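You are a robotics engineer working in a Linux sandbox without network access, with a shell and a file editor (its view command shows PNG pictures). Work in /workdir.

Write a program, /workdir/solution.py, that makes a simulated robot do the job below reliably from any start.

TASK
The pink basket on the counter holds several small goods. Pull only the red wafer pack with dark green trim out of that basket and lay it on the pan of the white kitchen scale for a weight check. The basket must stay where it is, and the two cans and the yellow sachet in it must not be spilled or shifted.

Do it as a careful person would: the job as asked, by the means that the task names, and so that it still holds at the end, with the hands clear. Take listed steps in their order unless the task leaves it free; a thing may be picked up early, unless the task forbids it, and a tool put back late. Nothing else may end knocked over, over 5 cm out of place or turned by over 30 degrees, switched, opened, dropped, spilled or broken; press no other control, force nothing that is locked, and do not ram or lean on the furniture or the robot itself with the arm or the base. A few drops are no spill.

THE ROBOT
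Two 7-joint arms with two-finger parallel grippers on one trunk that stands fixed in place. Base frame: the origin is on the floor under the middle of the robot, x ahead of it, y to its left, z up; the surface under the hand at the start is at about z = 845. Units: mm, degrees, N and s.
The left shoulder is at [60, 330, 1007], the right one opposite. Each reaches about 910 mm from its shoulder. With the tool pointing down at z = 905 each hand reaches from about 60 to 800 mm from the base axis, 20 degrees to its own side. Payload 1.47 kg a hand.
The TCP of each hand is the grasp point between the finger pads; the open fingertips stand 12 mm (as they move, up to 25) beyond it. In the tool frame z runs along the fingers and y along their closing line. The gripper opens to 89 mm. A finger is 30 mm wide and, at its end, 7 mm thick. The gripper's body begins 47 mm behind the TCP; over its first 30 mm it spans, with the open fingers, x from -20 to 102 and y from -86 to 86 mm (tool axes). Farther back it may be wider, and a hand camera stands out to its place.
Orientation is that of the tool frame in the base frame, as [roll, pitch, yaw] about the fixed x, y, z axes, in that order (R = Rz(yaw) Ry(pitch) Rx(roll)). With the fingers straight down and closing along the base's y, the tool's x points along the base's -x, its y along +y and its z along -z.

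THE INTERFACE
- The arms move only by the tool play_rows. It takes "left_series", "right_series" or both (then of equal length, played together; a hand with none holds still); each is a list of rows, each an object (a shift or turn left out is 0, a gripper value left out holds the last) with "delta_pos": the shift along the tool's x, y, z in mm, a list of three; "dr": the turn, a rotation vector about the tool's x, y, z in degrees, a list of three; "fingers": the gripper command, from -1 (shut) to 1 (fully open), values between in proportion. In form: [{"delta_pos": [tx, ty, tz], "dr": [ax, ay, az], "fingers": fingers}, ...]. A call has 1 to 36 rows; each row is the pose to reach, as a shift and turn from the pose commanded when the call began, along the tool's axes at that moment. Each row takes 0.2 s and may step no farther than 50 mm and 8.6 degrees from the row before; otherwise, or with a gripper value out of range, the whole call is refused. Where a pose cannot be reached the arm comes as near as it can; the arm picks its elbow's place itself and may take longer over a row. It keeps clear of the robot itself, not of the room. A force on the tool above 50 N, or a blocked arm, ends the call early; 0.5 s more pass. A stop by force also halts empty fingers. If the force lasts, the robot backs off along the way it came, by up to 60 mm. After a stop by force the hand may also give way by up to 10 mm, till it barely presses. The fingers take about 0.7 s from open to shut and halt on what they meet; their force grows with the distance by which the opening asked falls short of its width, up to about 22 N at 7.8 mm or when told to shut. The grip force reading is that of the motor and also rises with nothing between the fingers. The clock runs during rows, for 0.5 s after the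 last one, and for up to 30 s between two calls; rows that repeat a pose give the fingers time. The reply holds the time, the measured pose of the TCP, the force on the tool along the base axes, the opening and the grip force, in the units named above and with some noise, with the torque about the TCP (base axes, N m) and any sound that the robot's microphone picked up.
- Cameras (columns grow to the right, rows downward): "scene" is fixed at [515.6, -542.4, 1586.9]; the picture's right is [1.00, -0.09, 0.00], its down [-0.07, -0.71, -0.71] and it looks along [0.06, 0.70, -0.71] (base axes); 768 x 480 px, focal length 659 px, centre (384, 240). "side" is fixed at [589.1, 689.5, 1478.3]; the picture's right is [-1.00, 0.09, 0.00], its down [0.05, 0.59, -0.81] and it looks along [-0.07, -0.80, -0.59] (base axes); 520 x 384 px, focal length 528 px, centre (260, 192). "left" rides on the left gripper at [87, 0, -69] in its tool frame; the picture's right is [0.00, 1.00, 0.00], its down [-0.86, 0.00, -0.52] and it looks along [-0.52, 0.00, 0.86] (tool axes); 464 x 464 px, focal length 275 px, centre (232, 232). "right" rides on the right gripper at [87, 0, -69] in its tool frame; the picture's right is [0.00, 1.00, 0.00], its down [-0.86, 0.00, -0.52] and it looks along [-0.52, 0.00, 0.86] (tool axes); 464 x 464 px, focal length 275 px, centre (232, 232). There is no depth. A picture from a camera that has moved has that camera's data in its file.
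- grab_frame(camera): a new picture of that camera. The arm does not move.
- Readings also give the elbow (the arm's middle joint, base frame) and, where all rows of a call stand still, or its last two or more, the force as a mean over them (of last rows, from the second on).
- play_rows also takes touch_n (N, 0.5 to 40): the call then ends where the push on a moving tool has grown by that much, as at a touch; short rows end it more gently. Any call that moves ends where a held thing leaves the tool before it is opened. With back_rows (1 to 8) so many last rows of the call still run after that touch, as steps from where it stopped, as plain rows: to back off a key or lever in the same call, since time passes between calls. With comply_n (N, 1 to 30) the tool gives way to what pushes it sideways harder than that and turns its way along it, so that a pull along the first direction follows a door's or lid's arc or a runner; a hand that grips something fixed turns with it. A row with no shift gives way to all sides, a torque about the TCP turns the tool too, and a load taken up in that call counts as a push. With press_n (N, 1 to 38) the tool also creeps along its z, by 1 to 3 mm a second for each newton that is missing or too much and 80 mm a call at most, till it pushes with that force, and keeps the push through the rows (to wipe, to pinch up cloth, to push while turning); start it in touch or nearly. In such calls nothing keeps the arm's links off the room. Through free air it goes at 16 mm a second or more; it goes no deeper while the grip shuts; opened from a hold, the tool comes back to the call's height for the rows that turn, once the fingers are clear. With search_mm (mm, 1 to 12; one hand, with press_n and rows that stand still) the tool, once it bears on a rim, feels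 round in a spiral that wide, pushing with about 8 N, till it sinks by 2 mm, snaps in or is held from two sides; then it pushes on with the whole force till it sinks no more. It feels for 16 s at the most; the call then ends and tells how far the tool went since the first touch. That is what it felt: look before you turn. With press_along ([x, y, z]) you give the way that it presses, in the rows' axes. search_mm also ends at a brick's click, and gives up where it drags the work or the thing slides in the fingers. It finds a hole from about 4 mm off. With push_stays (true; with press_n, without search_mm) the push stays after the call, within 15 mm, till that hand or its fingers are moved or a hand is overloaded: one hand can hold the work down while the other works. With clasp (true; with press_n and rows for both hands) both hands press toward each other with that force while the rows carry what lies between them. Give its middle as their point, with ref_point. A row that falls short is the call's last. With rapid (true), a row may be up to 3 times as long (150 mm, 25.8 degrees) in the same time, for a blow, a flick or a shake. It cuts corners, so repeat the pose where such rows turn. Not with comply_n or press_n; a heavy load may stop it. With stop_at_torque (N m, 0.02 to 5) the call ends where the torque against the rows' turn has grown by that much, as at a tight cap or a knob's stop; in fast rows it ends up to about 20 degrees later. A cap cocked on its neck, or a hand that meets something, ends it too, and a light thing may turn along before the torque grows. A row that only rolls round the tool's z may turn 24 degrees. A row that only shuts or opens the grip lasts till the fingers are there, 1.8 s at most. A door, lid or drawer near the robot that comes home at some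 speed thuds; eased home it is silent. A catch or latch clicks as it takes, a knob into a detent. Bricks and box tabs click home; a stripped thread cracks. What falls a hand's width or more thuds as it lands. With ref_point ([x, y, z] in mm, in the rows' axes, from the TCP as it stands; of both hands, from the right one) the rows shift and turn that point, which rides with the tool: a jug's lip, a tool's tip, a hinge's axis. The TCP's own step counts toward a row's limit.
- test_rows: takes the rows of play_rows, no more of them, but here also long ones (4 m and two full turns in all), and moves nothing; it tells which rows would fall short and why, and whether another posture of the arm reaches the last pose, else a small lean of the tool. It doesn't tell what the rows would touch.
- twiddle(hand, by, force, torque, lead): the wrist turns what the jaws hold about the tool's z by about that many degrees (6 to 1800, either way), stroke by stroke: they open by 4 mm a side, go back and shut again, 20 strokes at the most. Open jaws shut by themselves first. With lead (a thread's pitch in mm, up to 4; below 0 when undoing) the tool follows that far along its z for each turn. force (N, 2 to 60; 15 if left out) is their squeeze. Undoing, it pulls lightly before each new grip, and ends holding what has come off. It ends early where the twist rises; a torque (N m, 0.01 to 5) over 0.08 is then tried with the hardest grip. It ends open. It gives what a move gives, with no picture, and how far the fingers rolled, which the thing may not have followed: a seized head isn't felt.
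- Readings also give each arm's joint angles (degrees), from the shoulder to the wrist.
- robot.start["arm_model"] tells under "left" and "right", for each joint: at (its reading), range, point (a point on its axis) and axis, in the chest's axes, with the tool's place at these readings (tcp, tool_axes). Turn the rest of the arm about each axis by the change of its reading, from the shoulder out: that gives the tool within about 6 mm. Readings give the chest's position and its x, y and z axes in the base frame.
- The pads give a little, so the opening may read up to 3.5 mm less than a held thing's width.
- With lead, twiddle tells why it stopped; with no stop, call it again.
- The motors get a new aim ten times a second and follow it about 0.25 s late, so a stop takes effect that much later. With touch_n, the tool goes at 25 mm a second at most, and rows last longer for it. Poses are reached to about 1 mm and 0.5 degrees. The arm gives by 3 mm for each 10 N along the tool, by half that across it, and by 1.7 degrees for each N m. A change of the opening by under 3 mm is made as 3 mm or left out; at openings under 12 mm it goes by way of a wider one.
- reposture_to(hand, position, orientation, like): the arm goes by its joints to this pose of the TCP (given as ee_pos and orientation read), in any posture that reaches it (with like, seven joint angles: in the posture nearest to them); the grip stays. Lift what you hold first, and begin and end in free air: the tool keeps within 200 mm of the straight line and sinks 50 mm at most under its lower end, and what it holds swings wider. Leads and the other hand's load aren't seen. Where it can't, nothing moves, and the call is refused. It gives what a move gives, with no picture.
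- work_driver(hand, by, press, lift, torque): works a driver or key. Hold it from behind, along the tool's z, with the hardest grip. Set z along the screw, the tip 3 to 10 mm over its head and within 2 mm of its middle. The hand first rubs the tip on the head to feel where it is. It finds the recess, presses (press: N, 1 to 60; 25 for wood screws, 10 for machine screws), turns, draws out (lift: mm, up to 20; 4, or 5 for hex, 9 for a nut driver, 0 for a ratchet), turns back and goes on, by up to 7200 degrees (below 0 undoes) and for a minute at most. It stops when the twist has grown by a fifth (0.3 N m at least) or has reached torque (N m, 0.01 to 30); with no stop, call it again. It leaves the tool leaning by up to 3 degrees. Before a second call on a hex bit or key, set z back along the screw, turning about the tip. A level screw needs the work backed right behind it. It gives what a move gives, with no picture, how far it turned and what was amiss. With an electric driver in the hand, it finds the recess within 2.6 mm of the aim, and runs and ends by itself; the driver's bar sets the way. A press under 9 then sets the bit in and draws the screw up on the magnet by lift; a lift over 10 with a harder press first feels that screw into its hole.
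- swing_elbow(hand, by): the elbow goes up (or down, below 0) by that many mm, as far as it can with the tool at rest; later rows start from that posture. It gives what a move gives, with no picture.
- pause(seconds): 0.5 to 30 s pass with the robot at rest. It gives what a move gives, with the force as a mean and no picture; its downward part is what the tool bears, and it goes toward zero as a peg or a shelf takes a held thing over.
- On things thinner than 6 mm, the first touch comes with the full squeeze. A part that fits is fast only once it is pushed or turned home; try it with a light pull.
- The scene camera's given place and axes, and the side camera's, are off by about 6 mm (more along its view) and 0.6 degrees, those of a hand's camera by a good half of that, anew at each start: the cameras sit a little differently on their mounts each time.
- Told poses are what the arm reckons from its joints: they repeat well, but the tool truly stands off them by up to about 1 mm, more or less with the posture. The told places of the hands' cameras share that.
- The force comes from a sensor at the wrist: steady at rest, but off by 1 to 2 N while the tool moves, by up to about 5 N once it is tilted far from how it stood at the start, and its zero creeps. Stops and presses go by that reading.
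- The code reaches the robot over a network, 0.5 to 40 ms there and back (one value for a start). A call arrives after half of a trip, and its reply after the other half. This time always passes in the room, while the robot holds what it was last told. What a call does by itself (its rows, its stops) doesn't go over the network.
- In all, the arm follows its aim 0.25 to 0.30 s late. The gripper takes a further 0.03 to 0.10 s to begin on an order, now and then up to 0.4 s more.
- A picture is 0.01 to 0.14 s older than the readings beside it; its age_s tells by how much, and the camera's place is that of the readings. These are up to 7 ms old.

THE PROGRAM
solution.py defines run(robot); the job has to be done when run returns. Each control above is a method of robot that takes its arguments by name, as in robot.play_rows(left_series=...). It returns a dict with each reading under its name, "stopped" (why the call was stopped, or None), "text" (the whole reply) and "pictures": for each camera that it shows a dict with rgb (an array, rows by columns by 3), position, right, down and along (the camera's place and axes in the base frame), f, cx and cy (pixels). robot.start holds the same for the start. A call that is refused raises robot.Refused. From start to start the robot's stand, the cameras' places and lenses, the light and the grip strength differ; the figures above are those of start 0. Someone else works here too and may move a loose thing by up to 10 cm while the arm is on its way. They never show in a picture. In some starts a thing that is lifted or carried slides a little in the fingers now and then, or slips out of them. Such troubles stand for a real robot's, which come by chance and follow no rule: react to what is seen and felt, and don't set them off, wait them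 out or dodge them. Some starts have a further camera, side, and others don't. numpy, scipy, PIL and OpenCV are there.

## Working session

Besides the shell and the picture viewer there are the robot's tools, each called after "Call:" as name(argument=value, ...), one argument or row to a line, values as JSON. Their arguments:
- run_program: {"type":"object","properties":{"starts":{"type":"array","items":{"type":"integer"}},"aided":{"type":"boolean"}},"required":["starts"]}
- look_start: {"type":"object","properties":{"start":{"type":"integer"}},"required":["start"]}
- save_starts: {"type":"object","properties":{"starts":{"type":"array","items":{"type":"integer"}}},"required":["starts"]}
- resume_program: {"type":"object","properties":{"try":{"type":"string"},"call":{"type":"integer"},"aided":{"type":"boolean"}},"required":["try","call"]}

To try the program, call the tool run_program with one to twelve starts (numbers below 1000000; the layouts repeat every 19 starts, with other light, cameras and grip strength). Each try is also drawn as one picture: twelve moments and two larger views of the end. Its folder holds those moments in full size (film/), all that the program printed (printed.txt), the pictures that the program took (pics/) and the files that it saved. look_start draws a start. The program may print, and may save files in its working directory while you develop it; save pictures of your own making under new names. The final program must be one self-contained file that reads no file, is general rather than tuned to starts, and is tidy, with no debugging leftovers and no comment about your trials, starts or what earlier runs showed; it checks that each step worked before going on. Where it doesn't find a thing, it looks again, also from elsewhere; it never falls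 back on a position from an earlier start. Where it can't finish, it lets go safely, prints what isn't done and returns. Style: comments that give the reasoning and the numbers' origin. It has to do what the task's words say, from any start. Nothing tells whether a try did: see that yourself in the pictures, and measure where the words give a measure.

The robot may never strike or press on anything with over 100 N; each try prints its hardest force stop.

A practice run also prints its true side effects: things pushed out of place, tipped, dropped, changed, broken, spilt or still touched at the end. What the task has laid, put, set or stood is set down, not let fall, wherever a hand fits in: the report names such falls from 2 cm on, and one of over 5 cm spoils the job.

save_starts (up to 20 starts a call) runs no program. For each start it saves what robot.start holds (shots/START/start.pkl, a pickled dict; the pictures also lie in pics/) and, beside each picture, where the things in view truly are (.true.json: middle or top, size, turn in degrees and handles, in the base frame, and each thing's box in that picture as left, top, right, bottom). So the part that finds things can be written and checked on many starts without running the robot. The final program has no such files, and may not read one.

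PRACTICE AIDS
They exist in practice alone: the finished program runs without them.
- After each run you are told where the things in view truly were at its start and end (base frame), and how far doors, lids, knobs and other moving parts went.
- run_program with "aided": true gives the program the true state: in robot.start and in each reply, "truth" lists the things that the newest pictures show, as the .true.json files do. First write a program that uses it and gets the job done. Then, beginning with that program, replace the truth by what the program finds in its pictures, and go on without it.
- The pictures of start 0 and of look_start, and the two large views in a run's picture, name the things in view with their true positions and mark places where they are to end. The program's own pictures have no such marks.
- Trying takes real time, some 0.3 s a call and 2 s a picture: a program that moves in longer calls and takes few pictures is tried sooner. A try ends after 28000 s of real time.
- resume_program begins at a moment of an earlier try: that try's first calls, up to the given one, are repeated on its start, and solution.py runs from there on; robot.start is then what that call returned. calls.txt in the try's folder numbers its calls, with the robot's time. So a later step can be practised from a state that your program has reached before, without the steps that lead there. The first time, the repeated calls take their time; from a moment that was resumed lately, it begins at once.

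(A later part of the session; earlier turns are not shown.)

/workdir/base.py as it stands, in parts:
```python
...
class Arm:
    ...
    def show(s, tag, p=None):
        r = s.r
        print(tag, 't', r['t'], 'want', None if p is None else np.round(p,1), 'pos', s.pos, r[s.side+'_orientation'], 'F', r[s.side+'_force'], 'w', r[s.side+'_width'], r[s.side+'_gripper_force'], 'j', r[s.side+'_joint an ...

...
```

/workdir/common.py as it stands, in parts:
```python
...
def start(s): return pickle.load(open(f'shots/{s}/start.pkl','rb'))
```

View /tmp/f.png

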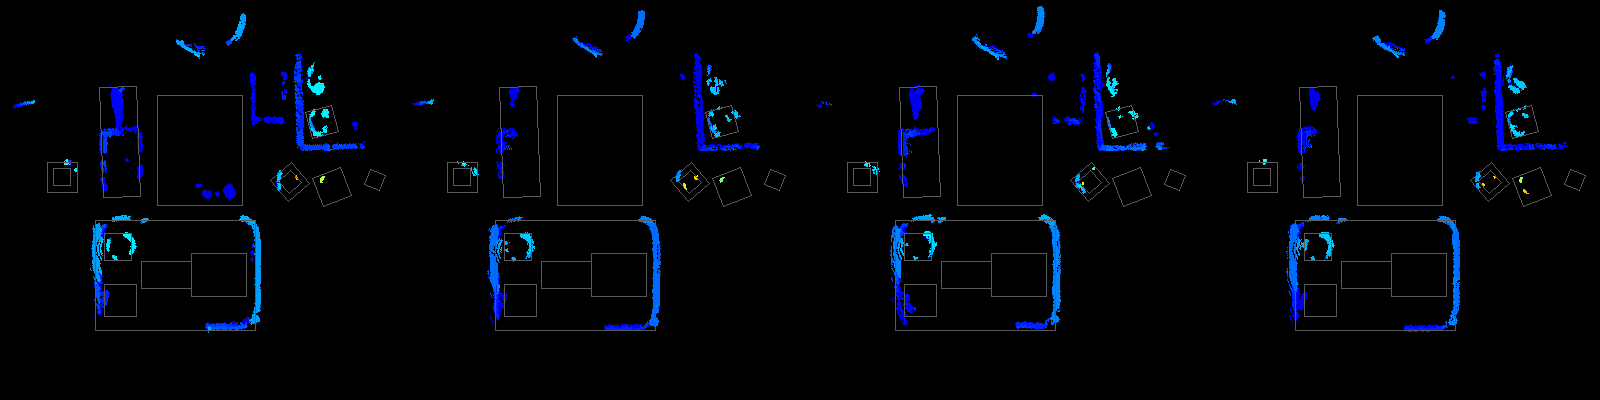

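Create /workdir/solution.py:
```python
"""Take the red wafer pack out of the pink basket and lay it on the kitchen scale.

The right hand does the job.  It finds the basket and the scale, maps what stands
in and round them, and then works in rounds: look at the pack, grip it across its
width, carry it, set it down, look again.  A pack that was moved, has slipped or
lies badly simply starts another round; one that is too near a wall for the
fingers is first slid clear.  Units are mm, degrees and N, in the base frame.
"""
from dataclasses import dataclass, replace
from itertools import product

import cv2
import numpy as np
from scipy import ndimage, optimize
from scipy.spatial.transform import Rotation


class GiveUp(Exception):
    """The job cannot be taken any further."""


def unit(v):
    return v / np.linalg.norm(v)


def ramp(x, zero, one):
    return np.clip((x - zero) / (one - zero), 0, 1)


def band(x, rise, fall):
    return np.minimum(ramp(x, *rise), ramp(x, *fall[::-1]))


def bearing(v):
    return np.degrees(np.arctan2(v[1], v[0]))


def slope(v):
    return np.degrees(np.arcsin(np.clip(v[2], -1, 1)))


def yaw_axes(degrees):
    return Rotation.from_euler('z', degrees, degrees=True).as_matrix()


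def lattice(*coordinates):
    """Every combination of the given coordinates, one point a row."""
    return np.array(list(product(*coordinates)), float)


# ---------------------------------------------------------------- the things

@dataclass(frozen=True)
class Shape:
    """A rounded rectangle whose outline shows at `height` above the counter."""
    length: float
    width: float
    corner: float
    height: float

    def distance(self, along, across):
        """How far points lie outside the outline (below 0: inside)."""
        a = np.abs(along) - self.length / 2 + self.corner
        b = np.abs(across) - self.width / 2 + self.corner
        return (np.hypot(np.maximum(a, 0), np.maximum(b, 0))
                + np.minimum(np.maximum(a, b), 0) - self.corner)

    def weights(self, points, inside, outside):
        """A band inside the outline against one outside: a perfect match scores 1."""
        d = self.distance(points[..., 0], points[..., 1])
        inner, outer = (d < 0) & (d > -inside), (d >= 0) & (d < outside)
        return np.float32(inner / inner.sum() - outer / outer.sum()) / 2


# The things' own measures.  Where they stand is always taken from the pictures.
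BASKET = Shape(324, 224, 42, 68)
BASKET_FLOOR = 4            # above the counter
RIM_WIDTH, WALL_FOOT = 11, 18   # the wall slopes in from the rim's outer edge to its foot
SCALE = Shape(220, 170, 20, 18)
PAN_AT = (18, 0)            # in the scale's axes, whose first points away from the display
DISPLAY_AT, TARE_AT = (-86, 0), (-86, -55)
CANS = (Shape(64, 64, 32, 40), Shape(54, 54, 27, 88))
SACHET = Shape(110, 85, 1, 13)
PACK = Shape(100, 55, 1, 14)    # a pillow: its outline is the seam, half way up
PACK_HALF_THICKNESS = 10
NOMINAL_COUNTER = 845       # from the robot's description; only a first guess


@dataclass
class Found:
    """A shape as placed in the room; the columns of `axes` are length, width, normal."""
    shape: Shape
    centre: np.ndarray
    axes: np.ndarray
    score: float = 0.0

    def place(self, along, across, above=0.0):
        own = np.stack(np.broadcast_arrays(along, across, above), -1)
        return self.centre + own @ self.axes.T

    def distance(self, points):
        own = (points - self.centre) @ self.axes
        return self.shape.distance(own[..., 0], own[..., 1])

    def spread(self, above=0.0):
        """Points all over the shape, at most 10 mm apart."""
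        halves = self.shape.length / 2, self.shape.width / 2
        return self.place(*lattice(*(np.linspace(-h, h, int(h / 5) + 2) for h in halves)).T, above)

    def turned(self, degrees):
        return replace(self, axes=self.axes @ yaw_axes(degrees))

    def __str__(self):
        return f'{self.centre.round().tolist()}, turned {bearing(self.axes[:, 0]):.0f} degrees'


# ------------------------------------------------------------------ the hand

SHOULDER = np.array([60.0, -330.0, 1007.0])
FULLY_OPEN = 89
CAMERA_AT = np.array([87.0, 0.0, -69.0])
CAMERA_AXES = np.array([[0, 1, 0], [-0.857, 0, -0.515], [-0.515, 0, 0.857]])
CAMERA_LEAN = 31            # at this lean of the tool its camera looks straight down
FINGER_HALF_WIDTH = 15
# A finger's outer face, from side views: (mm behind its tip, mm outside its pad).
FINGER_OUTLINE = np.array([[0, 7], [18, 8], [36, 17], [56, 28], [76, 42], [90, 42]], float)
# The rest of the hand as boxes in the tool frame: body, camera, plug, wrist.
HAND_BOXES = (((-30, 30), (-52, 52), (-150, -55)), ((70, 104), (-18, 18), (-92, -47)),
              ((-57, -30), (-18, 18), (-135, -88)), ((-45, 45), (-45, 45), (-290, -150)))


def tip_reach(opening):
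    """How far the tips stand beyond the TCP: on their 55 mm links, 12 open and 25 shut."""
    return np.sqrt(55 ** 2 - (opening / 2 - 9) ** 2) - 30


def hand_points(*openings):
    """Points on the hand in the tool frame, with the fingers at each of the openings."""
    parts = [lattice(*(np.linspace(a, b, int((b - a) / 20) + 2) for a, b in box))
             for box in HAND_BOXES]
    behind = np.arange(0, 91, 6)
    outline = [(0, 0), *zip(behind, np.interp(behind, *FINGER_OUTLINE.T))]
    parts.append([[x, side * (opening / 2 + out), tip_reach(opening) - back]
                  for opening in openings for side in (-1, 1) for back, out in outline
                  for x in np.linspace(-FINGER_HALF_WIDTH, FINGER_HALF_WIDTH, 5)])
    return np.vstack(parts)


# A pose is (x, y, z, heading, lean, roll).  The camera sits on the side of the
# heading, a lean points the fingers that way, and the roll is about the heading.
TOOL_DOWN = np.diag([1.0, -1.0, -1.0])


def tool_axes(angles):
    heading, lean, roll = angles
    return Rotation.from_euler('ZXY', [heading, roll, -lean], degrees=True).as_matrix() @ TOOL_DOWN


def wrist_heading(degrees):
    """The same heading within the turn that the last joint allows over the counter."""
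    return (degrees + 160) % 360 - 160


def shifted(pose, by):
    return np.r_[pose[:3] + by, pose[3:]]


def at_height(pose, z):
    return np.r_[pose[:2], z, pose[3:]]


def subdivide(start, path, step, turn):
    """Poses from `start` through the path, at most `step` mm and `turn` degrees apart."""
    poses = []
    for a, b in zip([start, *path], path):
        count = max(np.linalg.norm((b - a)[:3]) / step, np.abs(b - a)[3:].sum() / turn, 1)
        poses += list(np.linspace(a, b, int(np.ceil(count)) + 1)[1:])
    return poses


class Arm:
    """One arm, steered by poses in the base frame."""
    MOST_ROWS = 36
    TOUCH = 2.5     # above the force reading's 1 to 2 N of error in motion

    def __init__(self, robot, side):
        self.robot, self.side, self.reading = robot, side, robot.start

    @property
    def pose(self):
        axes = Rotation.from_euler('xyz', self.reading[f'{self.side}_orientation'], degrees=True)
        heading, roll, pitch = (axes * Rotation.from_matrix(TOOL_DOWN)).as_euler('ZXY', degrees=True)
        return np.r_[self.reading[f'{self.side}_ee_pos'], wrist_heading(heading), -pitch, roll]

    @property
    def opening(self):
        return self.reading[f'{self.side}_width']

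    def series(self, poses, opening=None):
        here = self.pose
        axes = tool_axes(here[3:])
        rows = []
        for pose in poses:
            turn = Rotation.from_matrix(axes.T @ tool_axes(pose[3:])).as_rotvec(degrees=True)
            rows.append({'delta_pos': ((pose - here)[:3] @ axes).tolist(), 'dr': turn.tolist()})
            if opening is not None:
                rows[-1]['fingers'] = 2 * opening / FULLY_OPEN - 1
        return {f'{self.side}_series': rows}

    def reaches(self, *path):
        rows = self.series(subdivide(self.pose, path, 150, 40))
        return 'every row is in reach' in self.robot.test_rows(**rows)['text']

    def play(self, poses, opening=None, **stops):
        for first in range(0, len(poses), self.MOST_ROWS):
            rows = self.series(poses[first:first + self.MOST_ROWS], opening)
            self.reading = self.robot.play_rows(**rows, **stops)
            if self.reading['stopped']:
                return False
        return True

    def move(self, *path, step=30, opening=None):
        """Go through free air; tells whether the hand got there."""
        # The last pose is repeated, so that the arm is at rest for a picture.
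        played = self.play(subdivide(self.pose, path, step, 7.5) + [path[-1]], opening)
        return played and np.abs(self.pose - path[-1]).max() < 5

    def feel(self, pose, step=2, touch=TOUCH):
        """Creep toward a pose; tells whether a touch ended it."""
        return not self.play(subdivide(self.pose, [pose], step, 2), touch_n=touch)

    def set_fingers(self, opening):
        self.play([self.pose], opening)


# ------------------------------------------------------------------ pictures

class View:
    """A picture, its camera, and how much each pixel looks like each thing."""

    def __init__(self, picture, gains=1.0, offset=np.zeros(3), hidden=None, cans=()):
        self.axes = np.array([picture['right'], picture['down'], picture['along']], float)
        self.position = picture['position'] + offset @ self.axes
        self.f, self.middle = picture['f'], np.array([picture['cx'], picture['cy']]) - 0.5
        rgb = cv2.GaussianBlur(np.float32(picture['rgb'][..., :3]) / 255, (0, 0), 0.7)
        self.rgb = rgb * np.float32(gains)
        self.shown = np.float32(np.ones(rgb.shape[:2]) if hidden is None else ~hidden)
        self.cans, self.signed = cans, {}
        # Hues: basket near -18, pack near 0, wood and sachet 25 to 45.  The dark
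        # green trim greys in the basket's pink light, so it is told by not being warm.
        hue, sat, val = cv2.split(cv2.cvtColor(self.rgb, cv2.COLOR_RGB2HSV))
        hue = (hue + 90) % 360 - 90
        warmth = 1 - self.rgb[..., 1] / np.maximum(self.rgb[..., 0], 0.02)
        lit = ramp(val, 0.10, 0.18)
        self.colours = {
            'pink': band(hue, (-50, -40), (-11, -7)) * ramp(sat, 0.10, 0.20) * lit,
            'red': band(hue, (-9, -5), (8, 13)) * ramp(sat, 0.45, 0.58) * ramp(val, 0.22, 0.45),
            'green': ramp(warmth, 0.10, 0.0) * ramp(val, 0.72, 0.60) * lit,
            'yellow': band(hue, (14, 20), (62, 75)) * ramp(sat, 0.35, 0.50) * ramp(val, 0.25, 0.35),
            'white': ramp(sat, 0.30, 0.20) * ramp(val, 0.35, 0.50),
            'tin': ramp(warmth, 0.19, 0.12) * ramp(sat, 0.58, 0.48) * ramp(val, 0.20, 0.30),
        }

    def colour(self, name):
        if name not in self.colours:
            self.mark_pack()
        return self.colours[name]

    def mark_pack(self):
        """The pack is red along both sides, with its trim and print in between."""
        red = self.colours['red'] * self.shown
        turn = np.linspace(0, 2 * np.pi, 24)[:, None]
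        for can in self.cans:   # their sides mirror the basket in a red much like the pack's
            radius = can.shape.corner + 3
            ends = can.place(radius * np.cos(turn), radius * np.sin(turn), [0, -can.shape.height])
            outline = cv2.convexHull(np.int32(self.project(ends.reshape(-1, 3))))
            red *= cv2.fillConvexPoly(np.ones_like(red), outline, 0.2)
        gap = int(32 * self.f / max(self.position[2] - NOMINAL_COUNTER - 20, 100)) | 1
        disc = cv2.getStructuringElement(cv2.MORPH_ELLIPSE, (gap, gap))
        between = cv2.morphologyEx(red, cv2.MORPH_CLOSE, disc) * self.shown
        self.colours['pack'] = between * ramp(self.colours['pink'] + self.colours['yellow'], 1, 0)
        self.colours['trim'] = between * self.colours['green']

    def evidence(self, name):
        """For a thing (above 0) or against it (below 0); 0 where nothing shows."""
        if name not in self.signed:
            own = self.colour(name)
            signed = 2 * own - 1
            if name == 'pack':  # white may be its print or glare, so that counts half
                other = sum(weight * self.colour(other) for other, weight in
                            (('pink', 1), ('yellow', 1), ('white', 0.5 * (1 - own))))
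                signed = own + self.colour('trim') - np.minimum(other, 1)
            self.signed[name] = cv2.GaussianBlur(np.float32(signed * self.shown), (0, 0), 1.0)
        return self.signed[name]

    def project(self, points):
        p = (points - self.position) @ self.axes.T
        return self.middle + self.f * p[..., :2] / np.maximum(p[..., 2:], 1.0)

    def on_level(self, pixels, z):
        """The points at height z that these pixels show."""
        xy = (pixels - self.middle) / self.f
        rays = np.concatenate([xy, np.ones_like(xy[..., :1])], -1) @ self.axes
        return self.position + rays * ((z - self.position[2]) / rays[..., 2])[..., None]

    def sample(self, image, points):
        pixels = np.float32(np.clip(self.project(points), -9, 9999))
        if pixels.ndim == 2:
            return cv2.remap(image, pixels[None], None, cv2.INTER_LINEAR)[0]
        return cv2.remap(image, pixels, None, cv2.INTER_LINEAR)


class HandCamera:
    """The right hand's camera, corrected for its colour cast and its seat on the mount."""

    def __init__(self, robot):
        self.robot, self.gains, self.offset = robot, 1.0, np.zeros(3)
        self.brightest = 0

    def grab(self):
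        return self.robot.grab_frame(camera='right')['pictures']['right']

    def view(self, picture, opening, cans=()):
        hidden = sum(self.finger(picture, opening, side, self.offset) for side in (-1, 1))
        hidden = ndimage.binary_dilation(hidden, iterations=6)
        hidden[int(0.915 * len(hidden)):] = True    # the gripper's body
        return View(picture, self.gains, self.offset, hidden, cans)

    @staticmethod
    def finger(picture, opening, side, offset):
        """The pixels that one finger covers."""
        mask = np.zeros(picture['rgb'].shape[:2], np.uint8)
        for piece in zip(FINGER_OUTLINE[:-2], FINGER_OUTLINE[1:]):
            corners = np.array([[x, side * (opening / 2 + y), tip_reach(opening) - back]
                                for back, out in piece for y in (0, out)
                                for x in (-FINGER_HALF_WIDTH, FINGER_HALF_WIDTH)])
            p = (corners - CAMERA_AT) @ CAMERA_AXES.T - offset
            pixels = [picture['cx'], picture['cy']] + picture['f'] * p[:, :2] / p[:, 2:]
            cv2.fillConvexPoly(mask, cv2.convexHull(np.int32(pixels)), 1)
        return mask

    def check_mount(self, picture):
        """Take the camera's true seat from where the fully open fingertips show."""
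        # The fingers alone stay dark in every picture, whatever passes behind them.
        self.brightest = np.maximum(self.brightest, picture['rgb'].max(-1))
        light = np.float32(ramp(np.float32(self.brightest), 70, 130))
        shifts, play = [], 25
        for side in (-1, 1):
            finger = self.finger(picture, FULLY_OPEN, side, np.zeros(3))
            edge = ndimage.distance_transform_edt(1 - finger) - ndimage.distance_transform_edt(finger)
            weights = np.sign(edge) * (np.abs(edge) <= 6)
            weights[finger.any(1).argmax() + 60:] = 0   # only the tip's outline is exact
            rows, cols = (slice(i.min(), i.max() + 1) for i in np.nonzero(weights))
            area = light[rows.start - play:rows.stop + play, cols.start - play:cols.stop + play]
            fit = cv2.matchTemplate(area, np.float32(weights[rows, cols]), cv2.TM_CCORR)
            _, best, _, at = cv2.minMaxLoc(fit)
            if best < 0.65 * (weights > 0).sum():
                return
            shifts.append(np.array(at) - play)
        left, right = shifts
        if abs(left[1] - right[1]) <= 5:
            # The tips are 108 mm from the lens, and their rounding looks like 2 px of shift.
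            per_pixel = 108 / picture['f']
            aside = -((left + right) / 2 - [0, 2]) * per_pixel
            self.offset = np.r_[aside, (right[0] - left[0]) * per_pixel * 108 / FULLY_OPEN]

    def balance(self, views, scale):
        """Make the scale's pan grey, going by those of its pixels that are not burnt out."""
        pan = scale.place(*(PAN_AT + lattice(range(-60, 61, 3), range(-60, 61, 3))).T)
        rgb = np.vstack([v.sample(v.rgb / np.float32(self.gains), pan) for v in views])
        rgb = rgb[rgb.min(1) > 0.3]
        if len(rgb):
            usable = rgb[rgb.max(1) < 0.97]
            white = np.median(usable if len(usable) > 50 else rgb, 0)
            self.gains = white.mean() / white


# ------------------------------------------------------------ finding things

def level_grid(centre, reach, cell):
    steps = np.arange(-int(reach / cell), int(reach / cell) + 1) * cell
    x, y = np.meshgrid(steps, steps, indexing='ij')
    return centre + np.stack([x, y, np.zeros_like(x)], -1)


def mean_evidence(views, name, points):
    total = sum(v.sample(v.evidence(name), points) for v in views)
    return total / np.maximum(sum(v.sample(v.shown, points) for v in views), 1)


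def search(views, name, shape, centre, reach, bands, cell, allowed=None):
    """The best level place for a shape within `reach` of `centre`, to a cell and 10 degrees."""
    size = np.hypot(shape.length, shape.width) / 2 + bands[1]
    grid, patch = level_grid(centre, reach + size, cell), level_grid(np.zeros(3), size, cell)
    evidence = mean_evidence(views, name, grid)
    usable = np.abs(grid - centre).max(-1) <= reach
    if allowed:
        usable &= allowed(grid)
    best = Found(shape, centre, np.eye(3), -1)
    for yaw in range(0, 1 if shape.length == shape.width else 180, 10):
        weights = shape.weights(patch @ yaw_axes(yaw), *bands)
        scores = np.where(usable, cv2.filter2D(evidence, -1, weights), -1)
        at = np.unravel_index(scores.argmax(), scores.shape)
        if scores[at] > best.score:
            best = Found(shape, grid[at], yaw_axes(yaw), float(scores[at]))
    return best


def refine(views, name, guess, inside, free_height=False):
    """Slide and turn a shape in its own plane (and off it, if free) onto its outline."""
    grid = level_grid(np.array([1.0, 1.0, 0.0]), guess.shape.length / 2 + 8, 2)
    weights = guess.shape.weights(grid, inside, 6)
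    points, weights = grid[weights != 0], weights[weights != 0]

    def moved(q):   # the turn is scaled so that one unit moves the shape's ends by 1 mm
        centre = guess.place(q[0], q[1], q[3] if free_height else 0)
        return replace(guess.turned(q[2] * 115 / guess.shape.length), centre=centre)

    def misfit(q):
        thing = moved(q)
        return -float(weights @ mean_evidence(views, name, thing.centre + points @ thing.axes.T))

    q = np.zeros(4 if free_height else 3)
    for step in (8, 3):
        simplex = q + step * np.eye(len(q) + 1, len(q), -1)
        q = optimize.minimize(misfit, q, method='Nelder-Mead', options={
            'initial_simplex': simplex, 'xatol': 0.2, 'fatol': 1e-3}).x
    return replace(moved(q), score=-misfit(q))


def stereo(pair, box, low, high):
    """For a box of the first view's pixels: the points shown, and how well the views agree."""
    first, second = pair
    pixels = np.stack(np.mgrid[box][::-1], -1)
    corners = pixels[[0, 0, -1, -1], [0, -1, -1, 0]]
    # Level planes are tried in steps of half a pixel of parallax.
    depths = first.position[2] - np.array([low, high])
    parallax = first.f * np.linalg.norm(first.position - second.position) / depths
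    heights = first.position[2] - 1 / np.linspace(*1 / depths, int(2 * np.ptp(parallax)) + 2)

    def mean(image):
        return cv2.blur(image, (7, 7))

    def moments(a, b):
        return (mean(a * b) - mean(a) * mean(b)) @ np.ones(3, np.float32)

    a = first.rgb[box]
    spread, whole = moments(a, a), mean(first.shown[box]) > 0.99
    best, height = np.zeros(whole.shape, np.float32), np.full(whole.shape, float(low))
    for z in heights:
        warp = cv2.getPerspectiveTransform(
            np.float32(second.project(first.on_level(corners, z))), np.float32(corners - corners[0]))
        b, shown = (cv2.warpPerspective(image, warp, whole.shape[::-1])
                    for image in (second.rgb, second.shown))
        # The constant is the cameras' grain: plain surfaces must not seem to agree.
        match = 2 * moments(a, b) / (spread + moments(b, b) + 6e-4) * (whole & (mean(shown) > 0.99))
        height[match > best] = z
        best = np.maximum(best, match)
    return first.on_level(pixels, height), best


def fit_plane(points):
    """Middle and upward normal of the plane most points lie near; the pack bulges by 6 mm."""
    trios = points[np.random.default_rng(0).integers(len(points), size=(200, 3))]
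    normals = np.cross(trios[:, 1] - trios[:, 0], trios[:, 2] - trios[:, 0])
    near = max((np.abs((points - trio[0]) @ normal) < 6 * np.linalg.norm(normal)
                for trio, normal in zip(trios, normals)), key=np.sum)
    for _ in range(3):
        middle = points[near].mean(0)
        normal = np.linalg.svd(points[near] - middle, full_matrices=False)[2][2]
        near = np.abs((points - middle) @ normal) < 8
    return middle, normal if normal[2] > 0 else -normal


def fit_pack(pair, rough):
    """The pack's full pose, tilt included, from a rough place in the first view."""
    first = pair[0]
    corners = np.int32(first.project(rough.place([-60, -60, 60, 60], [-36, 36, 36, -36])))
    near = cv2.fillConvexPoly(np.zeros(first.shown.shape, np.uint8), corners, 1) > 0
    own = ndimage.binary_opening(near & (first.colour('pack') > 0.4))
    own = ndimage.binary_fill_holes(ndimage.binary_closing(own, iterations=3))
    if own.sum() < 300:
        return None
    box = ndimage.find_objects(np.uint8(own))[0]
    points, match = stereo(pair, box, rough.centre[2] - 35, rough.centre[2] + 100)
    points = points[ndimage.binary_erosion(own, iterations=2)[box] & (match > 0.7)]
    if len(points) < 150:
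        return None
    middle, normal = fit_plane(points)
    across = unit(np.cross(normal, rough.axes[:, 0]))
    guess = Found(PACK, middle - 2 * normal, np.column_stack([np.cross(across, normal), across, normal]))
    # Seen at a slant it may look wider than long, so both ways are tried.
    return max((refine(pair, 'pack', guess.turned(turn), 28) for turn in (0, 90)),
               key=lambda pack: pack.score)


def find_pack(pair, near, counter):
    """The pack, if it shows within 250 mm of a place; red things without the trim don't count."""
    centre, passed_over = np.r_[near[:2], counter + 25], []

    def untried(grid):
        return np.all([np.linalg.norm(grid - p, axis=-1) > 45 for p in passed_over], 0)

    for _ in range(3):
        # The rough shape is on the short side, as a leaning pack looks from above.
        rough = search(pair[:1], 'pack', Shape(80, 50, 1, 0), centre, 250, (25, 8), 3, untried)
        passed_over.append(rough.centre)
        pack = fit_pack(pair, rough) if rough.score > 0.15 else None
        if pack and pack.score > 0.3:
            if np.mean([v.sample(v.colour('trim'), pack.spread()) for v in pair]) > 0.02:
                return pack
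    return None


def find_basket(views, near, counter):
    rough = search(views, 'pink', BASKET, np.r_[near[:2], counter + BASKET.height], 130, (35, 20), 5)
    return refine(views, 'pink', refine(views, 'pink', rough, 20, True), 6, True)


def find_scale(views, near, counter, reach=130):
    rough = search(views, 'white', SCALE, np.r_[near[:2], counter + SCALE.height], reach, (85, 15), 5)
    return refine(views, 'white', rough, 8)


def facing_from_display(views, scale):
    """The scale turned so that its first axis points away from the darker end."""
    def brightness(way):
        display = way.place(*(DISPLAY_AT + lattice(range(-9, 10, 3), range(-24, 25, 3))).T)
        return np.mean([v.sample(v.rgb, display) for v in views])
    return min(scale, scale.turned(180), key=brightness)


def find_cans(views, basket, counter):
    """Both lids.  The low wide one looks like the high narrow one, so each order is tried."""
    def in_order(shapes):
        cans = []

        def free(grid):
            return np.all([basket.distance(grid) < -25, *(c.distance(grid) > 15 for c in cans)], 0)

        for shape in shapes:
            centre = np.r_[basket.centre[:2], counter + shape.height]
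            cans.append(search(views, 'tin', shape, centre, 170, (32, 8), 2, free))
        return cans
    return max(map(in_order, (CANS, CANS[::-1])), key=lambda cans: sum(c.score for c in cans))


def find_sachet(views, basket, counter):
    centre = np.r_[basket.centre[:2], counter + SACHET.height - 4]
    rough = search(views, 'yellow', SACHET, centre, 130, (42, 8), 3,
                   lambda grid: basket.distance(grid) < -45)
    return refine(views, 'yellow', rough, 20)


def find_clutter(pair, counter):
    """Points on whatever else stands on the counter."""
    points, match = stereo(pair, tuple(map(slice, (0, 0), pair[0].shown.shape)), counter - 20, counter + 240)
    z = np.float32(points[..., 2])
    steady = np.abs(z - cv2.medianBlur(z, 5)) < 8
    return points[ndimage.binary_opening((match > 0.85) & steady & (z > counter + 25), np.ones((5, 5)))]


# ------------------------------------------------------------------ planning

class Terrain:
    """Height maps: the ground that a fingertip may touch, and things that it may not."""
    CELL = 2
    # Clearances tried for the hand, with what each costs; the camera is good to about 3 mm.
    MARGINS = {10: 0.0, 6: 0.7, 4: 2.0}
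    WIDE = 14

    def __init__(self, counter, basket, scale, goods, clutter):
        grid = level_grid((basket.centre + scale.centre) / 2, 460, self.CELL)
        self.corner = grid[0, 0, :2]
        wall, deck = basket.distance(grid), scale.distance(grid)
        self.ground = counter + np.select([wall < 0, deck < 0], [BASKET_FLOOR, SCALE.height], 0)
        rim = BASKET_FLOOR + (BASKET.height - BASKET_FLOOR) * ramp(wall, -WALL_FOOT, -RIM_WIDTH)
        tare = Found(Shape(28, 28, 14, SCALE.height + 6), scale.place(*TARE_AT), np.eye(3))
        things = np.where((wall < 0) & (wall > -WALL_FOOT), rim, -np.inf)
        for thing in (*goods, tare):
            things[thing.distance(grid) < 0] = thing.shape.height
        # Stereo gets only patches of a bottle and often misses its plain cap, so
        # what it saw is widened by 20 mm and doubled in height, up to a tall bottle's.
        seen = np.zeros(things.shape)
        np.maximum.at(seen, self.cells(clutter), np.minimum(2 * (clutter[:, 2] - counter), 220))
        seen = self.widened(seen * (np.minimum(wall, deck) > 20), 20)
        self.things = counter + np.where(seen > 0, np.maximum(seen, things), things)
        self.maps = {margin: (self.widened(self.ground, margin) + 1.5,
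                              self.widened(self.things, margin) + margin / 2)
                     for margin in (*self.MARGINS, self.WIDE)}

    def widened(self, heights, by):
        size = 2 * round(by / self.CELL) + 1
        return cv2.dilate(np.float32(heights), cv2.getStructuringElement(cv2.MORPH_ELLIPSE, (size, size)))

    def cells(self, points):
        index = np.rint((points[..., :2] - self.corner) / self.CELL).astype(int)
        return tuple(np.moveaxis(index.clip(0, len(self.ground) - 1), -1, 0))

    def lowest(self, places, offsets, margin):
        """Lowest TCP heights over places for the hand's points: (off the ground, off things)."""
        cells = self.cells(places[..., None, :2] + offsets[:, :2])
        return [(heights[cells] - offsets[:, 2]).max(-1) for heights in self.maps[margin]]

    def clear_height(self, start, end, points):
        """The TCP height at which the points pass well over everything from pose to pose."""
        return max(max(self.lowest(pose, points @ tool_axes(pose[3:]).T, self.WIDE))
                   for pose in [start, *subdivide(start, [end], 10, 8)])


@dataclass
class Grasp:
    cost: float
    pose: np.ndarray
    opening: float
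    margin: int
    deepest: float      # the TCP height that it would take if no ground were in the way
    level_lean: float   # the lean at which the held pack is level


@dataclass
class Drag:
    cost: float
    start: np.ndarray
    shift: np.ndarray


def pad_centre(grip):
    """The spot between the pads that should meet the pack's seam."""
    return np.array([0, 0, tip_reach(grip) - 8])


def plan_grasps(terrain, pack, grip, laying, failed=(), quick=False):
    """Ways to take the pack across its width from straight above, cheapest first.

    Each term of the cost is about 1 where a grip begins to be doubtful.
    """
    skews, rolls, openings = ((0,), (0,), (76,)) if quick else ((0, -8, 8, -16, 16), (0, -10, 10), (80, 72, 65))
    alongs = np.array([0, -12, 12] if quick else [0, -8, 8, -16, 16, -24, 24])
    grasps = []
    for opening in openings:
        sweep = hand_points(*np.linspace(opening, grip, 5))
        for way, skew, lean, roll in product((pack, pack.turned(180)), skews, range(-10, 51, 10), rolls):
            gap = (opening - PACK.width) / 2 - FINGER_HALF_WIDTH * np.tan(np.radians(abs(skew)))
            if gap < 4:
                continue
            angles = wrist_heading(bearing(way.axes[:, 1]) - 90 + skew), lean, roll
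            axes = tool_axes(angles)
            seam = way.place(alongs, 0)
            seam[:, 2] = np.maximum(seam[:, 2], terrain.ground[terrain.cells(seam)] + PACK_HALF_THICKNESS)
            tcp = seam - axes @ pad_centre(grip)
            level_lean = lean - slope(way.axes[:, 0])
            cost = ((alongs / 14) ** 2 + (skew / 10) ** 2 + (max(10 - gap, 0) / 4) ** 2
                    + (roll / 15) ** 2 + ((roll - slope(way.axes[:, 1])) / 20) ** 2
                    + min(((level_lean - laying_lean(laying, level_lean)) / 15) ** 2, 4)
                    + (max(lean - 30, 0) / 15) ** 2 + abs(angles[0] - laying[3]) / 200)
            for margin, price in terrain.MARGINS.items():
                off_ground, off_things = terrain.lowest(tcp, sweep @ axes.T, margin)
                # Aim 6 mm deep, in case the pack is lower than it looked.  Pads that
                # stay over 9 mm above the seam would ride up over the pillow.
                deepest = np.maximum(tcp[:, 2] - 6, off_things)
                z = np.maximum(deepest, off_ground)
                short = z - tcp[:, 2]
                total = cost + price + (np.maximum(short - 3, 0) / 3) ** 2
                grasps += [Grasp(total[i], np.r_[tcp[i, :2], z[i], angles], opening, margin,
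                                 deepest[i], level_lean) for i in np.flatnonzero(short < 9)]
    for grasp in grasps:    # what has failed once is put back behind its alternatives
        grasp.cost += sum(1.5 * np.exp(-np.sum(((grasp.pose - pose) / 15) ** 2)) for pose in failed)
    return sorted(grasps, key=lambda grasp: grasp.cost)


def laying_lean(laying, level_lean):
    """As near to level as the arm's reach allows, and with the hand still well up."""
    return np.clip(level_lean, laying[4], max(laying[4], 38))


def plan_slides(terrain, pack, grip, laying):
    """(cost, shift) for each free slide over the ground after which the pack can be gripped."""
    ground = terrain.ground[terrain.cells(pack.centre)]
    flat = Found(PACK, np.r_[pack.centre[:2], ground + PACK_HALF_THICKNESS],
                 yaw_axes(bearing(pack.axes[:, 1]) - 90))
    in_the_way = np.maximum(terrain.things, terrain.ground) > ground + 5

    def overlap(shift):
        return in_the_way[terrain.cells(flat.spread() + shift)].mean()

    slides = []
    for heading in range(0, 360, 15):
        for distance in range(15, 76, 10):
            shift = yaw_axes(heading)[:, 0] * distance
            if max(overlap(shift), overlap(shift * (1 - 5 / distance))) > overlap(0):
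                break
            grasps = plan_grasps(terrain, replace(flat, centre=flat.centre + shift), grip, laying, quick=True)
            if grasps:
                slides.append((grasps[0].cost + distance / 80 + 15 * overlap(shift), shift))
    return sorted(slides, key=lambda slide: slide[0])


def plan_drags(terrain, pack, grip, laying, failed):
    """Ways to press the shut fingertips on the pack and slide it clear, cheapest first."""
    hand = hand_points(0)
    spots = pack.place(*lattice((0, -15, 15, -30, 30), (0, -10, 10)).T)
    arms = (spots - pack.centre) * [1, 1, 0]
    # 6 mm off the ground the tips sit in a dent of their own, with about 2 N.
    spots[:, 2] = terrain.ground[terrain.cells(spots)] + 6
    drags = []
    for cost, shift in plan_slides(terrain, pack, grip, laying)[:8]:
        # Drawn from off its middle or pushed from behind it, the pack would swing round.
        way = unit(shift)
        cost = cost + (np.cross(arms, way)[:, 2] / 15) ** 2 + (np.minimum(arms @ way, 0) / 25) ** 2
        for turn, lean, roll in product(range(0, 360, 90), (10, 25), (0, -12, 12, -24, 24)):
            angles = wrist_heading(bearing(pack.axes[:, 1]) + turn), lean, roll
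            offsets = hand @ tool_axes(angles).T
            tcp = spots - offsets[offsets[:, 2] < offsets[:, 2].min() + 4].mean(0)
            tcp[:, 2] = spots[:, 2] - offsets[:, 2].min()
            track = tcp + np.linspace(0, 1, 6)[:, None, None] * shift
            for margin, price in terrain.MARGINS.items():
                clear = np.max(terrain.lowest(track, offsets, margin), (0, 1)) <= tcp[:, 2]
                total = cost + price + (roll / 40) ** 2 + abs(angles[0] - laying[3]) / 200
                drags += [Drag(total[i], np.r_[tcp[i], angles], shift) for i in np.flatnonzero(clear)]
    for drag in drags:
        drag.cost += sum(1.5 * np.exp(-np.sum(((drag.start - pose) / 15) ** 2)) for pose in failed)
    return sorted(drags, key=lambda drag: drag.cost)


# ------------------------------------------------------------------- the job

class Job:
    ROUNDS = 14
    # The pack is a soft pouch that gives no force to go by: it holds once pinched to
    # under half its width.  The crease stays, so each new grip has to be narrower.
    GRIPS = (22, 15, 9, 4, 0)
    OVERVIEW, CLOSE_UP = 455, 325   # camera heights above the counter
    BASELINE = 80

    def __init__(self, robot):
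        self.robot, self.arm, self.camera = robot, Arm(robot, 'right'), HandCamera(robot)
        self.counter = NOMINAL_COUNTER
        self.basket = self.scale = self.sachet = self.terrain = None
        self.cans, self.clutter = (), np.zeros((0, 3))
        self.grips_made, self.gripping, self.failed = 0, False, []

    # -- moving and looking

    def go_over(self, pose, opening):
        """Up, across and down to a pose with an empty hand."""
        here = self.arm.pose
        points = hand_points(self.arm.opening, opening)
        safe = self.terrain.clear_height(here, pose, points) + 15 if self.terrain else here[2]
        if here[2] < safe - 1 and not self.arm.move(at_height(here, safe), step=20):
            return False
        return self.arm.move(at_height(pose, max(pose[2], safe)), pose, opening=opening)

    def look(self):
        return self.camera.view(self.camera.grab(), self.arm.opening, self.cans)

    def look_down(self, target, height):
        """A stereo pair from over a place, or from as near to it as the arm reaches."""
        angles = bearing(target - SHOULDER), CAMERA_LEAN, 0
        axes = tool_axes(angles)
        over = np.r_[np.r_[target[:2], self.counter + height] - axes @ CAMERA_AT, angles]
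        # A little way back keeps the target in the half of the picture above the fingers.
        for back in range(30, 280, 40):
            middle = shifted(over, -back * yaw_axes(angles[0])[:, 0])
            poses = [shifted(middle, side * self.BASELINE / 2 * axes[:, 1]) for side in (1, -1)]
            if self.terrain:
                safe = self.terrain.clear_height(*poses, hand_points(FULLY_OPEN)) + 15
                poses = [at_height(pose, max(pose[2], safe)) for pose in poses]
            if self.arm.reaches(*poses):
                break
        pictures = []
        for pose in poses:
            if not self.go_over(pose, FULLY_OPEN):
                return None
            pictures.append(self.camera.grab())
            self.camera.check_mount(pictures[-1])
        return pictures

    def views(self, pictures, cans=()):
        return [self.camera.view(picture, FULLY_OPEN, cans) for picture in pictures]

    def map_terrain(self):
        goods = [*self.cans, self.sachet]
        self.terrain = Terrain(self.counter, self.basket, self.scale, goods, self.clutter)

    # -- finding things

    def park_left_arm(self):
        """Out to its own side, where the right arm need not give way to it."""
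        left = Arm(self.robot, 'left')
        if not left.move(np.r_[300, 450, max(left.pose[2], 1180), left.pose[3:]]):
            raise GiveUp('the left arm could not be moved aside')

    def survey(self):
        """Find the basket and the scale roughly, then closely from above."""
        middle = np.array([550.0, 0.0, self.counter])   # of the counter within the arms' reach
        views = [View(picture) for picture in self.robot.start['pictures'].values()]
        for aside in (None, 0, -250, 250):
            if aside is not None:
                views = self.views(self.look_down(middle + [0, aside, 0], self.OVERVIEW) or [])
                views.append(View(self.robot.grab_frame(camera='scene')['pictures']['scene']))
            basket = search(views, 'pink', BASKET, middle + [0, 0, 55], 500, (25, 25), 8)
            scale = search(views, 'white', SCALE, middle + [0, 0, SCALE.height], 500, (85, 20), 8)
            if basket.score > 0.15 and scale.score > 0.35 and self.survey_closely(basket, scale):
                return
        raise GiveUp('the basket, its goods and the scale were not all found')

    def survey_closely(self, basket, scale):
        overview = self.look_down((basket.centre + 2 * scale.centre) / 3, self.OVERVIEW)
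        close_up = overview and self.look_down(basket.centre, self.CLOSE_UP)
        if not close_up:
            return False
        self.camera.balance(self.views(overview), scale)
        overview, close_up = self.views(overview), self.views(close_up)
        basket = find_basket(close_up, basket.centre, self.counter)
        counter = basket.centre[2] - BASKET.height
        scale = facing_from_display(overview, find_scale(overview, scale.centre, counter))
        cans = find_cans(overview + close_up, basket, counter)
        sachet = find_sachet(close_up, basket, counter)
        print(f'Scores: basket {basket.score:.2f} scale {scale.score:.2f} cans {[round(c.score, 2) for c in cans]} sachet {sachet.score:.2f}')  # DEV
        if min(basket.score, scale.score) < 0.45 or min(t.score for t in (*cans, sachet)) < 0.35:
            return False
        self.counter, self.basket, self.scale, self.cans, self.sachet = counter, basket, scale, cans, sachet
        self.clutter = find_clutter(overview, counter)
        self.map_terrain()
        print(f'Basket at {basket}; scale at {scale}.')
        return True

    def follow_scale(self, views):
        scale = find_scale(views, self.scale.centre, self.counter)
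        if scale.score > 0.5:
            self.scale = max(scale, scale.turned(180), key=lambda s: s.axes[:, 0] @ self.scale.axes[:, 0])

    def follow_basket(self, views):
        """Loose things may have been moved; what does not show well keeps its place."""
        basket = find_basket(views, self.basket.centre, self.counter)
        if basket.score > 0.55:
            self.basket = basket
        cans = find_cans(views, self.basket, self.counter)
        if min(can.score for can in cans) > 0.6:
            self.cans = cans
        sachet = find_sachet(views, self.basket, self.counter)
        if sachet.score > 0.45:
            self.sachet = sachet

    def locate_pack(self, near):
        """Look down where the pack should be, then from all round and higher up."""
        spots = [(near, self.CLOSE_UP)]
        spots += [(near + 120 * yaw_axes(turn)[:, 0], self.CLOSE_UP) for turn in (0, 180, 90, 270)]
        spots += [(thing.centre, self.OVERVIEW) for thing in (self.basket, self.scale)]
        for spot, height in spots:
            for last in (False, True):
                pictures = self.look_down(spot, height)
                if not pictures:
                    break
                views = self.views(pictures)
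                self.follow_basket(views)
                self.follow_scale(views)
                self.map_terrain()
                # The second try is for a pack that lies on or against a can.
                pack = (find_pack(self.views(pictures, self.cans), spot, self.counter)
                        or find_pack(views, spot, self.counter))
                if not pack:
                    break
                if last or (height == self.CLOSE_UP and np.linalg.norm((pack.centre - spot)[:2]) < 90):
                    return pack
                spot, height = pack.centre, self.CLOSE_UP   # far off the middle it is measured poorly
        raise GiveUp('the wafer pack was not found')

    def pack_shift(self, pack):
        """How far the pack is off its place in a new picture, or None if it has been moved."""
        now = refine([self.look()], 'pack', pack, 28)
        shift = now.centre - pack.centre
        print(f'  recheck {shift.round(1)} turn {np.degrees(np.arccos(min(1, now.axes[:, 0] @ pack.axes[:, 0]))):.0f} score {now.score:.2f}')  # DEV
        # Camera error gives a few mm; the fit along the pack is the looser one.
        along, across, _ = np.abs(shift @ pack.axes)
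        if now.score > 0.2 and along < 15 and across < 9 and now.axes[:, 0] @ pack.axes[:, 0] > 0.975:
            return shift * [1, 1, 0]
        return None

    def holds_pack(self, pose):
        """Step to a pose: the print of a held pack stands still in the hand's pictures."""
        before = self.look()
        self.arm.move(pose, step=15)
        after = self.look()
        both = np.minimum(before.colour('pack'), after.colour('pack')) > 0.3
        both = ndimage.binary_erosion(both, iterations=2)
        both[:, np.abs(np.arange(both.shape[1]) - before.middle[0]) > 0.4 * before.f] = False
        if both.sum() < 600:    # a twentieth of what shows of a pack that is held level
            print(f'  held? area {both.sum()}')  # DEV
            return False
        a, b = ((v.rgb - cv2.blur(v.rgb, (25, 25)))[both].ravel() for v in (before, after))
        print(f'  held? area {both.sum()} corr {unit(a) @ unit(b):.2f}')  # DEV
        return unit(a) @ unit(b) > 0.5

    def still_holds_pack(self):
        """Asked twice, to and fro, since a pack that slides just then fails the first time."""
        here = self.arm.pose
        aside = shifted(here, 12 * tool_axes(here[3:])[:, 1] * [1, 1, 0])
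        self.gripping = self.holds_pack(aside) or self.holds_pack(here)
        return self.gripping

    # -- handling the pack

    def laying_pose(self):
        """Over the pan, in line with the scale, leaning no more than the reach calls for."""
        pan = self.scale.place(*PAN_AT)
        outward = bearing(pan - SHOULDER)
        off_axis = (bearing(self.scale.axes[:, 0]) - outward + 45) % 90 - 45
        for lean in range(10, 46, 3):
            low = np.r_[pan[:2], pan[2] + 25, outward + np.clip(off_axis, -25, 25), lean, 0]
            if self.arm.reaches(low, shifted(low, [0, 0, 110])):
                return low + [0, 0, 0, 0, 3, 0]     # a little more, so as not to work at full stretch
        raise GiveUp('the pan is out of reach')

    def first_in_reach(self, plans, pose_of):
        out_of_reach = []
        for plan in plans:
            pose = pose_of(plan)
            if len(out_of_reach) < 25 and all(np.abs(pose - p)[3:].max() > 9 for p in out_of_reach):
                if self.arm.reaches(shifted(pose, [0, 0, 90]), pose):
                    return plan
                out_of_reach.append(pose)
        return None

    def drag(self, pack, drag):
        hover = at_height(drag.start, max(drag.start[2] + pack.spread()[:, 2].max() - self.counter + 10,
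                                          self.terrain.clear_height(drag.start, drag.start, hand_points(0))))
        self.failed.append(drag.start)  # once it has worked, the pack is no longer there
        if not self.go_over(hover, 0):
            return
        self.arm.feel(drag.start, step=3)
        # Higher up, the touch was not the flattened pack but something else.
        if self.arm.pose[2] < drag.start[2] + 12:
            self.arm.feel(shifted(self.arm.pose, drag.shift), step=4, touch=6)

    def pick(self, pack, grasp, grip):
        """Come down on the pack and pinch it; returns the pack's points in the tool frame."""
        pose, axes = grasp.pose, tool_axes(grasp.pose[3:])
        points = hand_points(grasp.opening)
        offsets = points @ axes.T
        over_pack = pack.centre[2] + PACK_HALF_THICKNESS + 10 - offsets[:, 2].min()
        hover = max(over_pack, pose[2] + 15, self.terrain.clear_height(pose, pose, points))
        shift = self.pack_shift(pack) if self.go_over(at_height(pose, hover), grasp.opening) else None
        if shift is None:
            print('The pack is not where it was.')
            return None
        # From this near the camera errs least, so the aim is put right by what it sees.
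        pack, pose = replace(pack, centre=pack.centre + shift), shifted(pose, shift)
        self.arm.move(at_height(pose, hover))
        # The tips advance as they shut: feel for the ground, then leave them that room.
        room = (tip_reach(grip) - tip_reach(grasp.opening)) * -axes[2, 2] + 1.5
        _, off_things = self.terrain.lowest(grasp.pose, offsets, grasp.margin)
        touched = self.arm.feel(at_height(pose, max(pose[2] - room - 6, off_things)))
        height = self.arm.pose[2] + room
        height = max(height if touched else min(height, pose[2]), grasp.deepest)
        print(f'  touched {touched} height {height:.1f} planned {pose[2]:.1f}')  # DEV
        if height > pose[2] + 6:
            print('The hand met something above the pack.')
            return None
        self.arm.move(at_height(pose, height))
        if self.pack_shift(pack) is None:
            print('The pack is no longer between the fingers.')
            return None
        self.arm.set_fingers(grip)
        self.grips_made, self.gripping = self.grips_made + 1, True
        return (pack.spread(-PACK_HALF_THICKNESS) - self.arm.pose[:3]) @ axes

    def carry(self, *path):
        """Follow a path with the pack; after a stop, go on only if it is still held."""
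        for pose in path:
            if not self.arm.move(pose, step=20):
                if not self.still_holds_pack():
                    return False
                if not self.arm.move(pose, step=20):
                    raise GiveUp('the way to the pan is blocked')
        return True

    def take_to_pan(self, load, laying):
        """Carry the gripped pack to just above the pan; tells whether it is still held."""
        hand, here = hand_points(self.arm.opening), self.arm.pose

        def over_pan(gap):
            axes = tool_axes(laying[3:])
            pan = self.scale.place(*PAN_AT)
            place = pan - axes @ load.mean(0)
            return np.r_[place[:2], pan[2] + gap - (np.vstack([hand, load]) @ axes[2]).min(), laying[3:]]

        path = []
        if self.basket.distance(here[:3]) > 0:  # it may lie under the rim's overhang
            here = shifted(here, 20 * unit((over_pan(0) - here)[:3] * [1, 1, 0]) + [0, 0, 10])
            path.append(here)
        # It turns where it was lifted, and crosses the rim end first: should it slip,
        # its sides stay free for the fingers.  25 mm more allow for its ends' sag.
        turned = np.r_[here[:3], laying[3:]]
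        points = np.vstack([hand, load + 25 * tool_axes(laying[3:])[2] * -1])
        height = max(here[2] + 30, self.terrain.clear_height(here, turned, points),
                     self.terrain.clear_height(turned, over_pan(0), points))
        if not (self.carry(*path, at_height(here, height)) and self.still_holds_pack()):
            return False
        if not self.carry(at_height(turned, height), at_height(over_pan(0), height)):
            return False
        self.follow_scale([self.look()])
        return self.carry(at_height(over_pan(0), height), over_pan(16)) and self.still_holds_pack() \
            and self.carry(over_pan(16))

    def set_down(self):
        """Lower the pack till the fingertips touch, then let go; tells whether they did touch."""
        reach = (hand_points(self.arm.opening) @ tool_axes(self.arm.pose[3:])[2]).min()
        touched = self.arm.feel(at_height(self.arm.pose, self.counter - 8 - reach))
        self.arm.move(shifted(self.arm.pose, [0, 0, 2]))
        self.arm.set_fingers(PACK.width + 17)
        self.gripping = False
        return touched

    def lies_on_pan(self, pack):
        """Level, on the pan's middle (it is 146 by 140) and nowhere over the scale's edge."""
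        off = pack.centre - self.scale.place(*PAN_AT)
        return (np.linalg.norm(off[:2]) < 28 and off[2] < 25 and pack.axes[2, 2] > 0.9
                and self.scale.distance(pack.spread()).max() < 0)

    def work_on(self, pack):
        """One round; tells whether it ended with the pack set down."""
        grip = self.GRIPS[min(self.grips_made, len(self.GRIPS) - 1)]
        laying = self.laying_pose()
        grasps = plan_grasps(self.terrain, pack, grip, laying, self.failed)
        grasp = self.first_in_reach(grasps, lambda plan: plan.pose)
        print('  grasp', grasp, 'laying', laying.round())  # DEV
        detour = 1.5    # what a drag costs beyond the grasp that follows it
        if grasp is None or grasp.cost > detour + 1:
            drags = plan_drags(self.terrain, pack, grip, laying, self.failed)
            drag = self.first_in_reach(drags, lambda plan: plan.start)
            print('  drag', drag)  # DEV
            if drag and (grasp is None or drag.cost + detour < grasp.cost):
                print('Sliding the pack to where the fingers fit round it.')
                self.drag(pack, drag)
                return False
        if grasp is None:
            raise GiveUp('the fingers do not fit round the pack where it lies')
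        load = self.pick(pack, grasp, grip)
        if load is None:
            self.failed.append(grasp.pose)
            return False
        laying[4] = laying_lean(laying, grasp.level_lean)
        if not self.take_to_pan(load, laying):
            print('The pack has left the fingers.')
            return False
        return self.set_down()

    def do(self):
        self.park_left_arm()
        self.survey()
        near, set_down = self.basket.centre, False
        for _ in range(self.ROUNDS):
            pack = self.locate_pack(near)
            print(f'Wafer pack at {pack}.')
            print(f'  pitch {slope(pack.axes[:, 0]):.0f} roll {slope(pack.axes[:, 1]):.0f} score {pack.score:.2f}')  # DEV
            # A pack that fell onto the pan is taken up again and set down properly.
            if set_down and self.lies_on_pan(pack):
                return
            set_down = self.work_on(pack)
            near = self.arm.pose[:3]
        raise GiveUp('it would not stay in the fingers or on the pan')

    def withdraw(self):
        """Put down whatever is held, and leave the hand open and well above everything."""
        if self.gripping:
            self.set_down()
        here = self.arm.pose
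        self.arm.move(at_height(here, max(here[2], self.counter + 220)), step=20)
        self.arm.set_fingers(FULLY_OPEN)


def run(robot):
    job = Job(robot)
    try:
        job.do()
        print('Done: the wafer pack lies on the pan of the scale.')
    except (GiveUp, robot.Refused) as why:
        print(f'Not done: the wafer pack is not laid on the pan ({why}).')
    job.withdraw()
```

```text
Existing file was successfully overwritten at /workdir/solution.py
```

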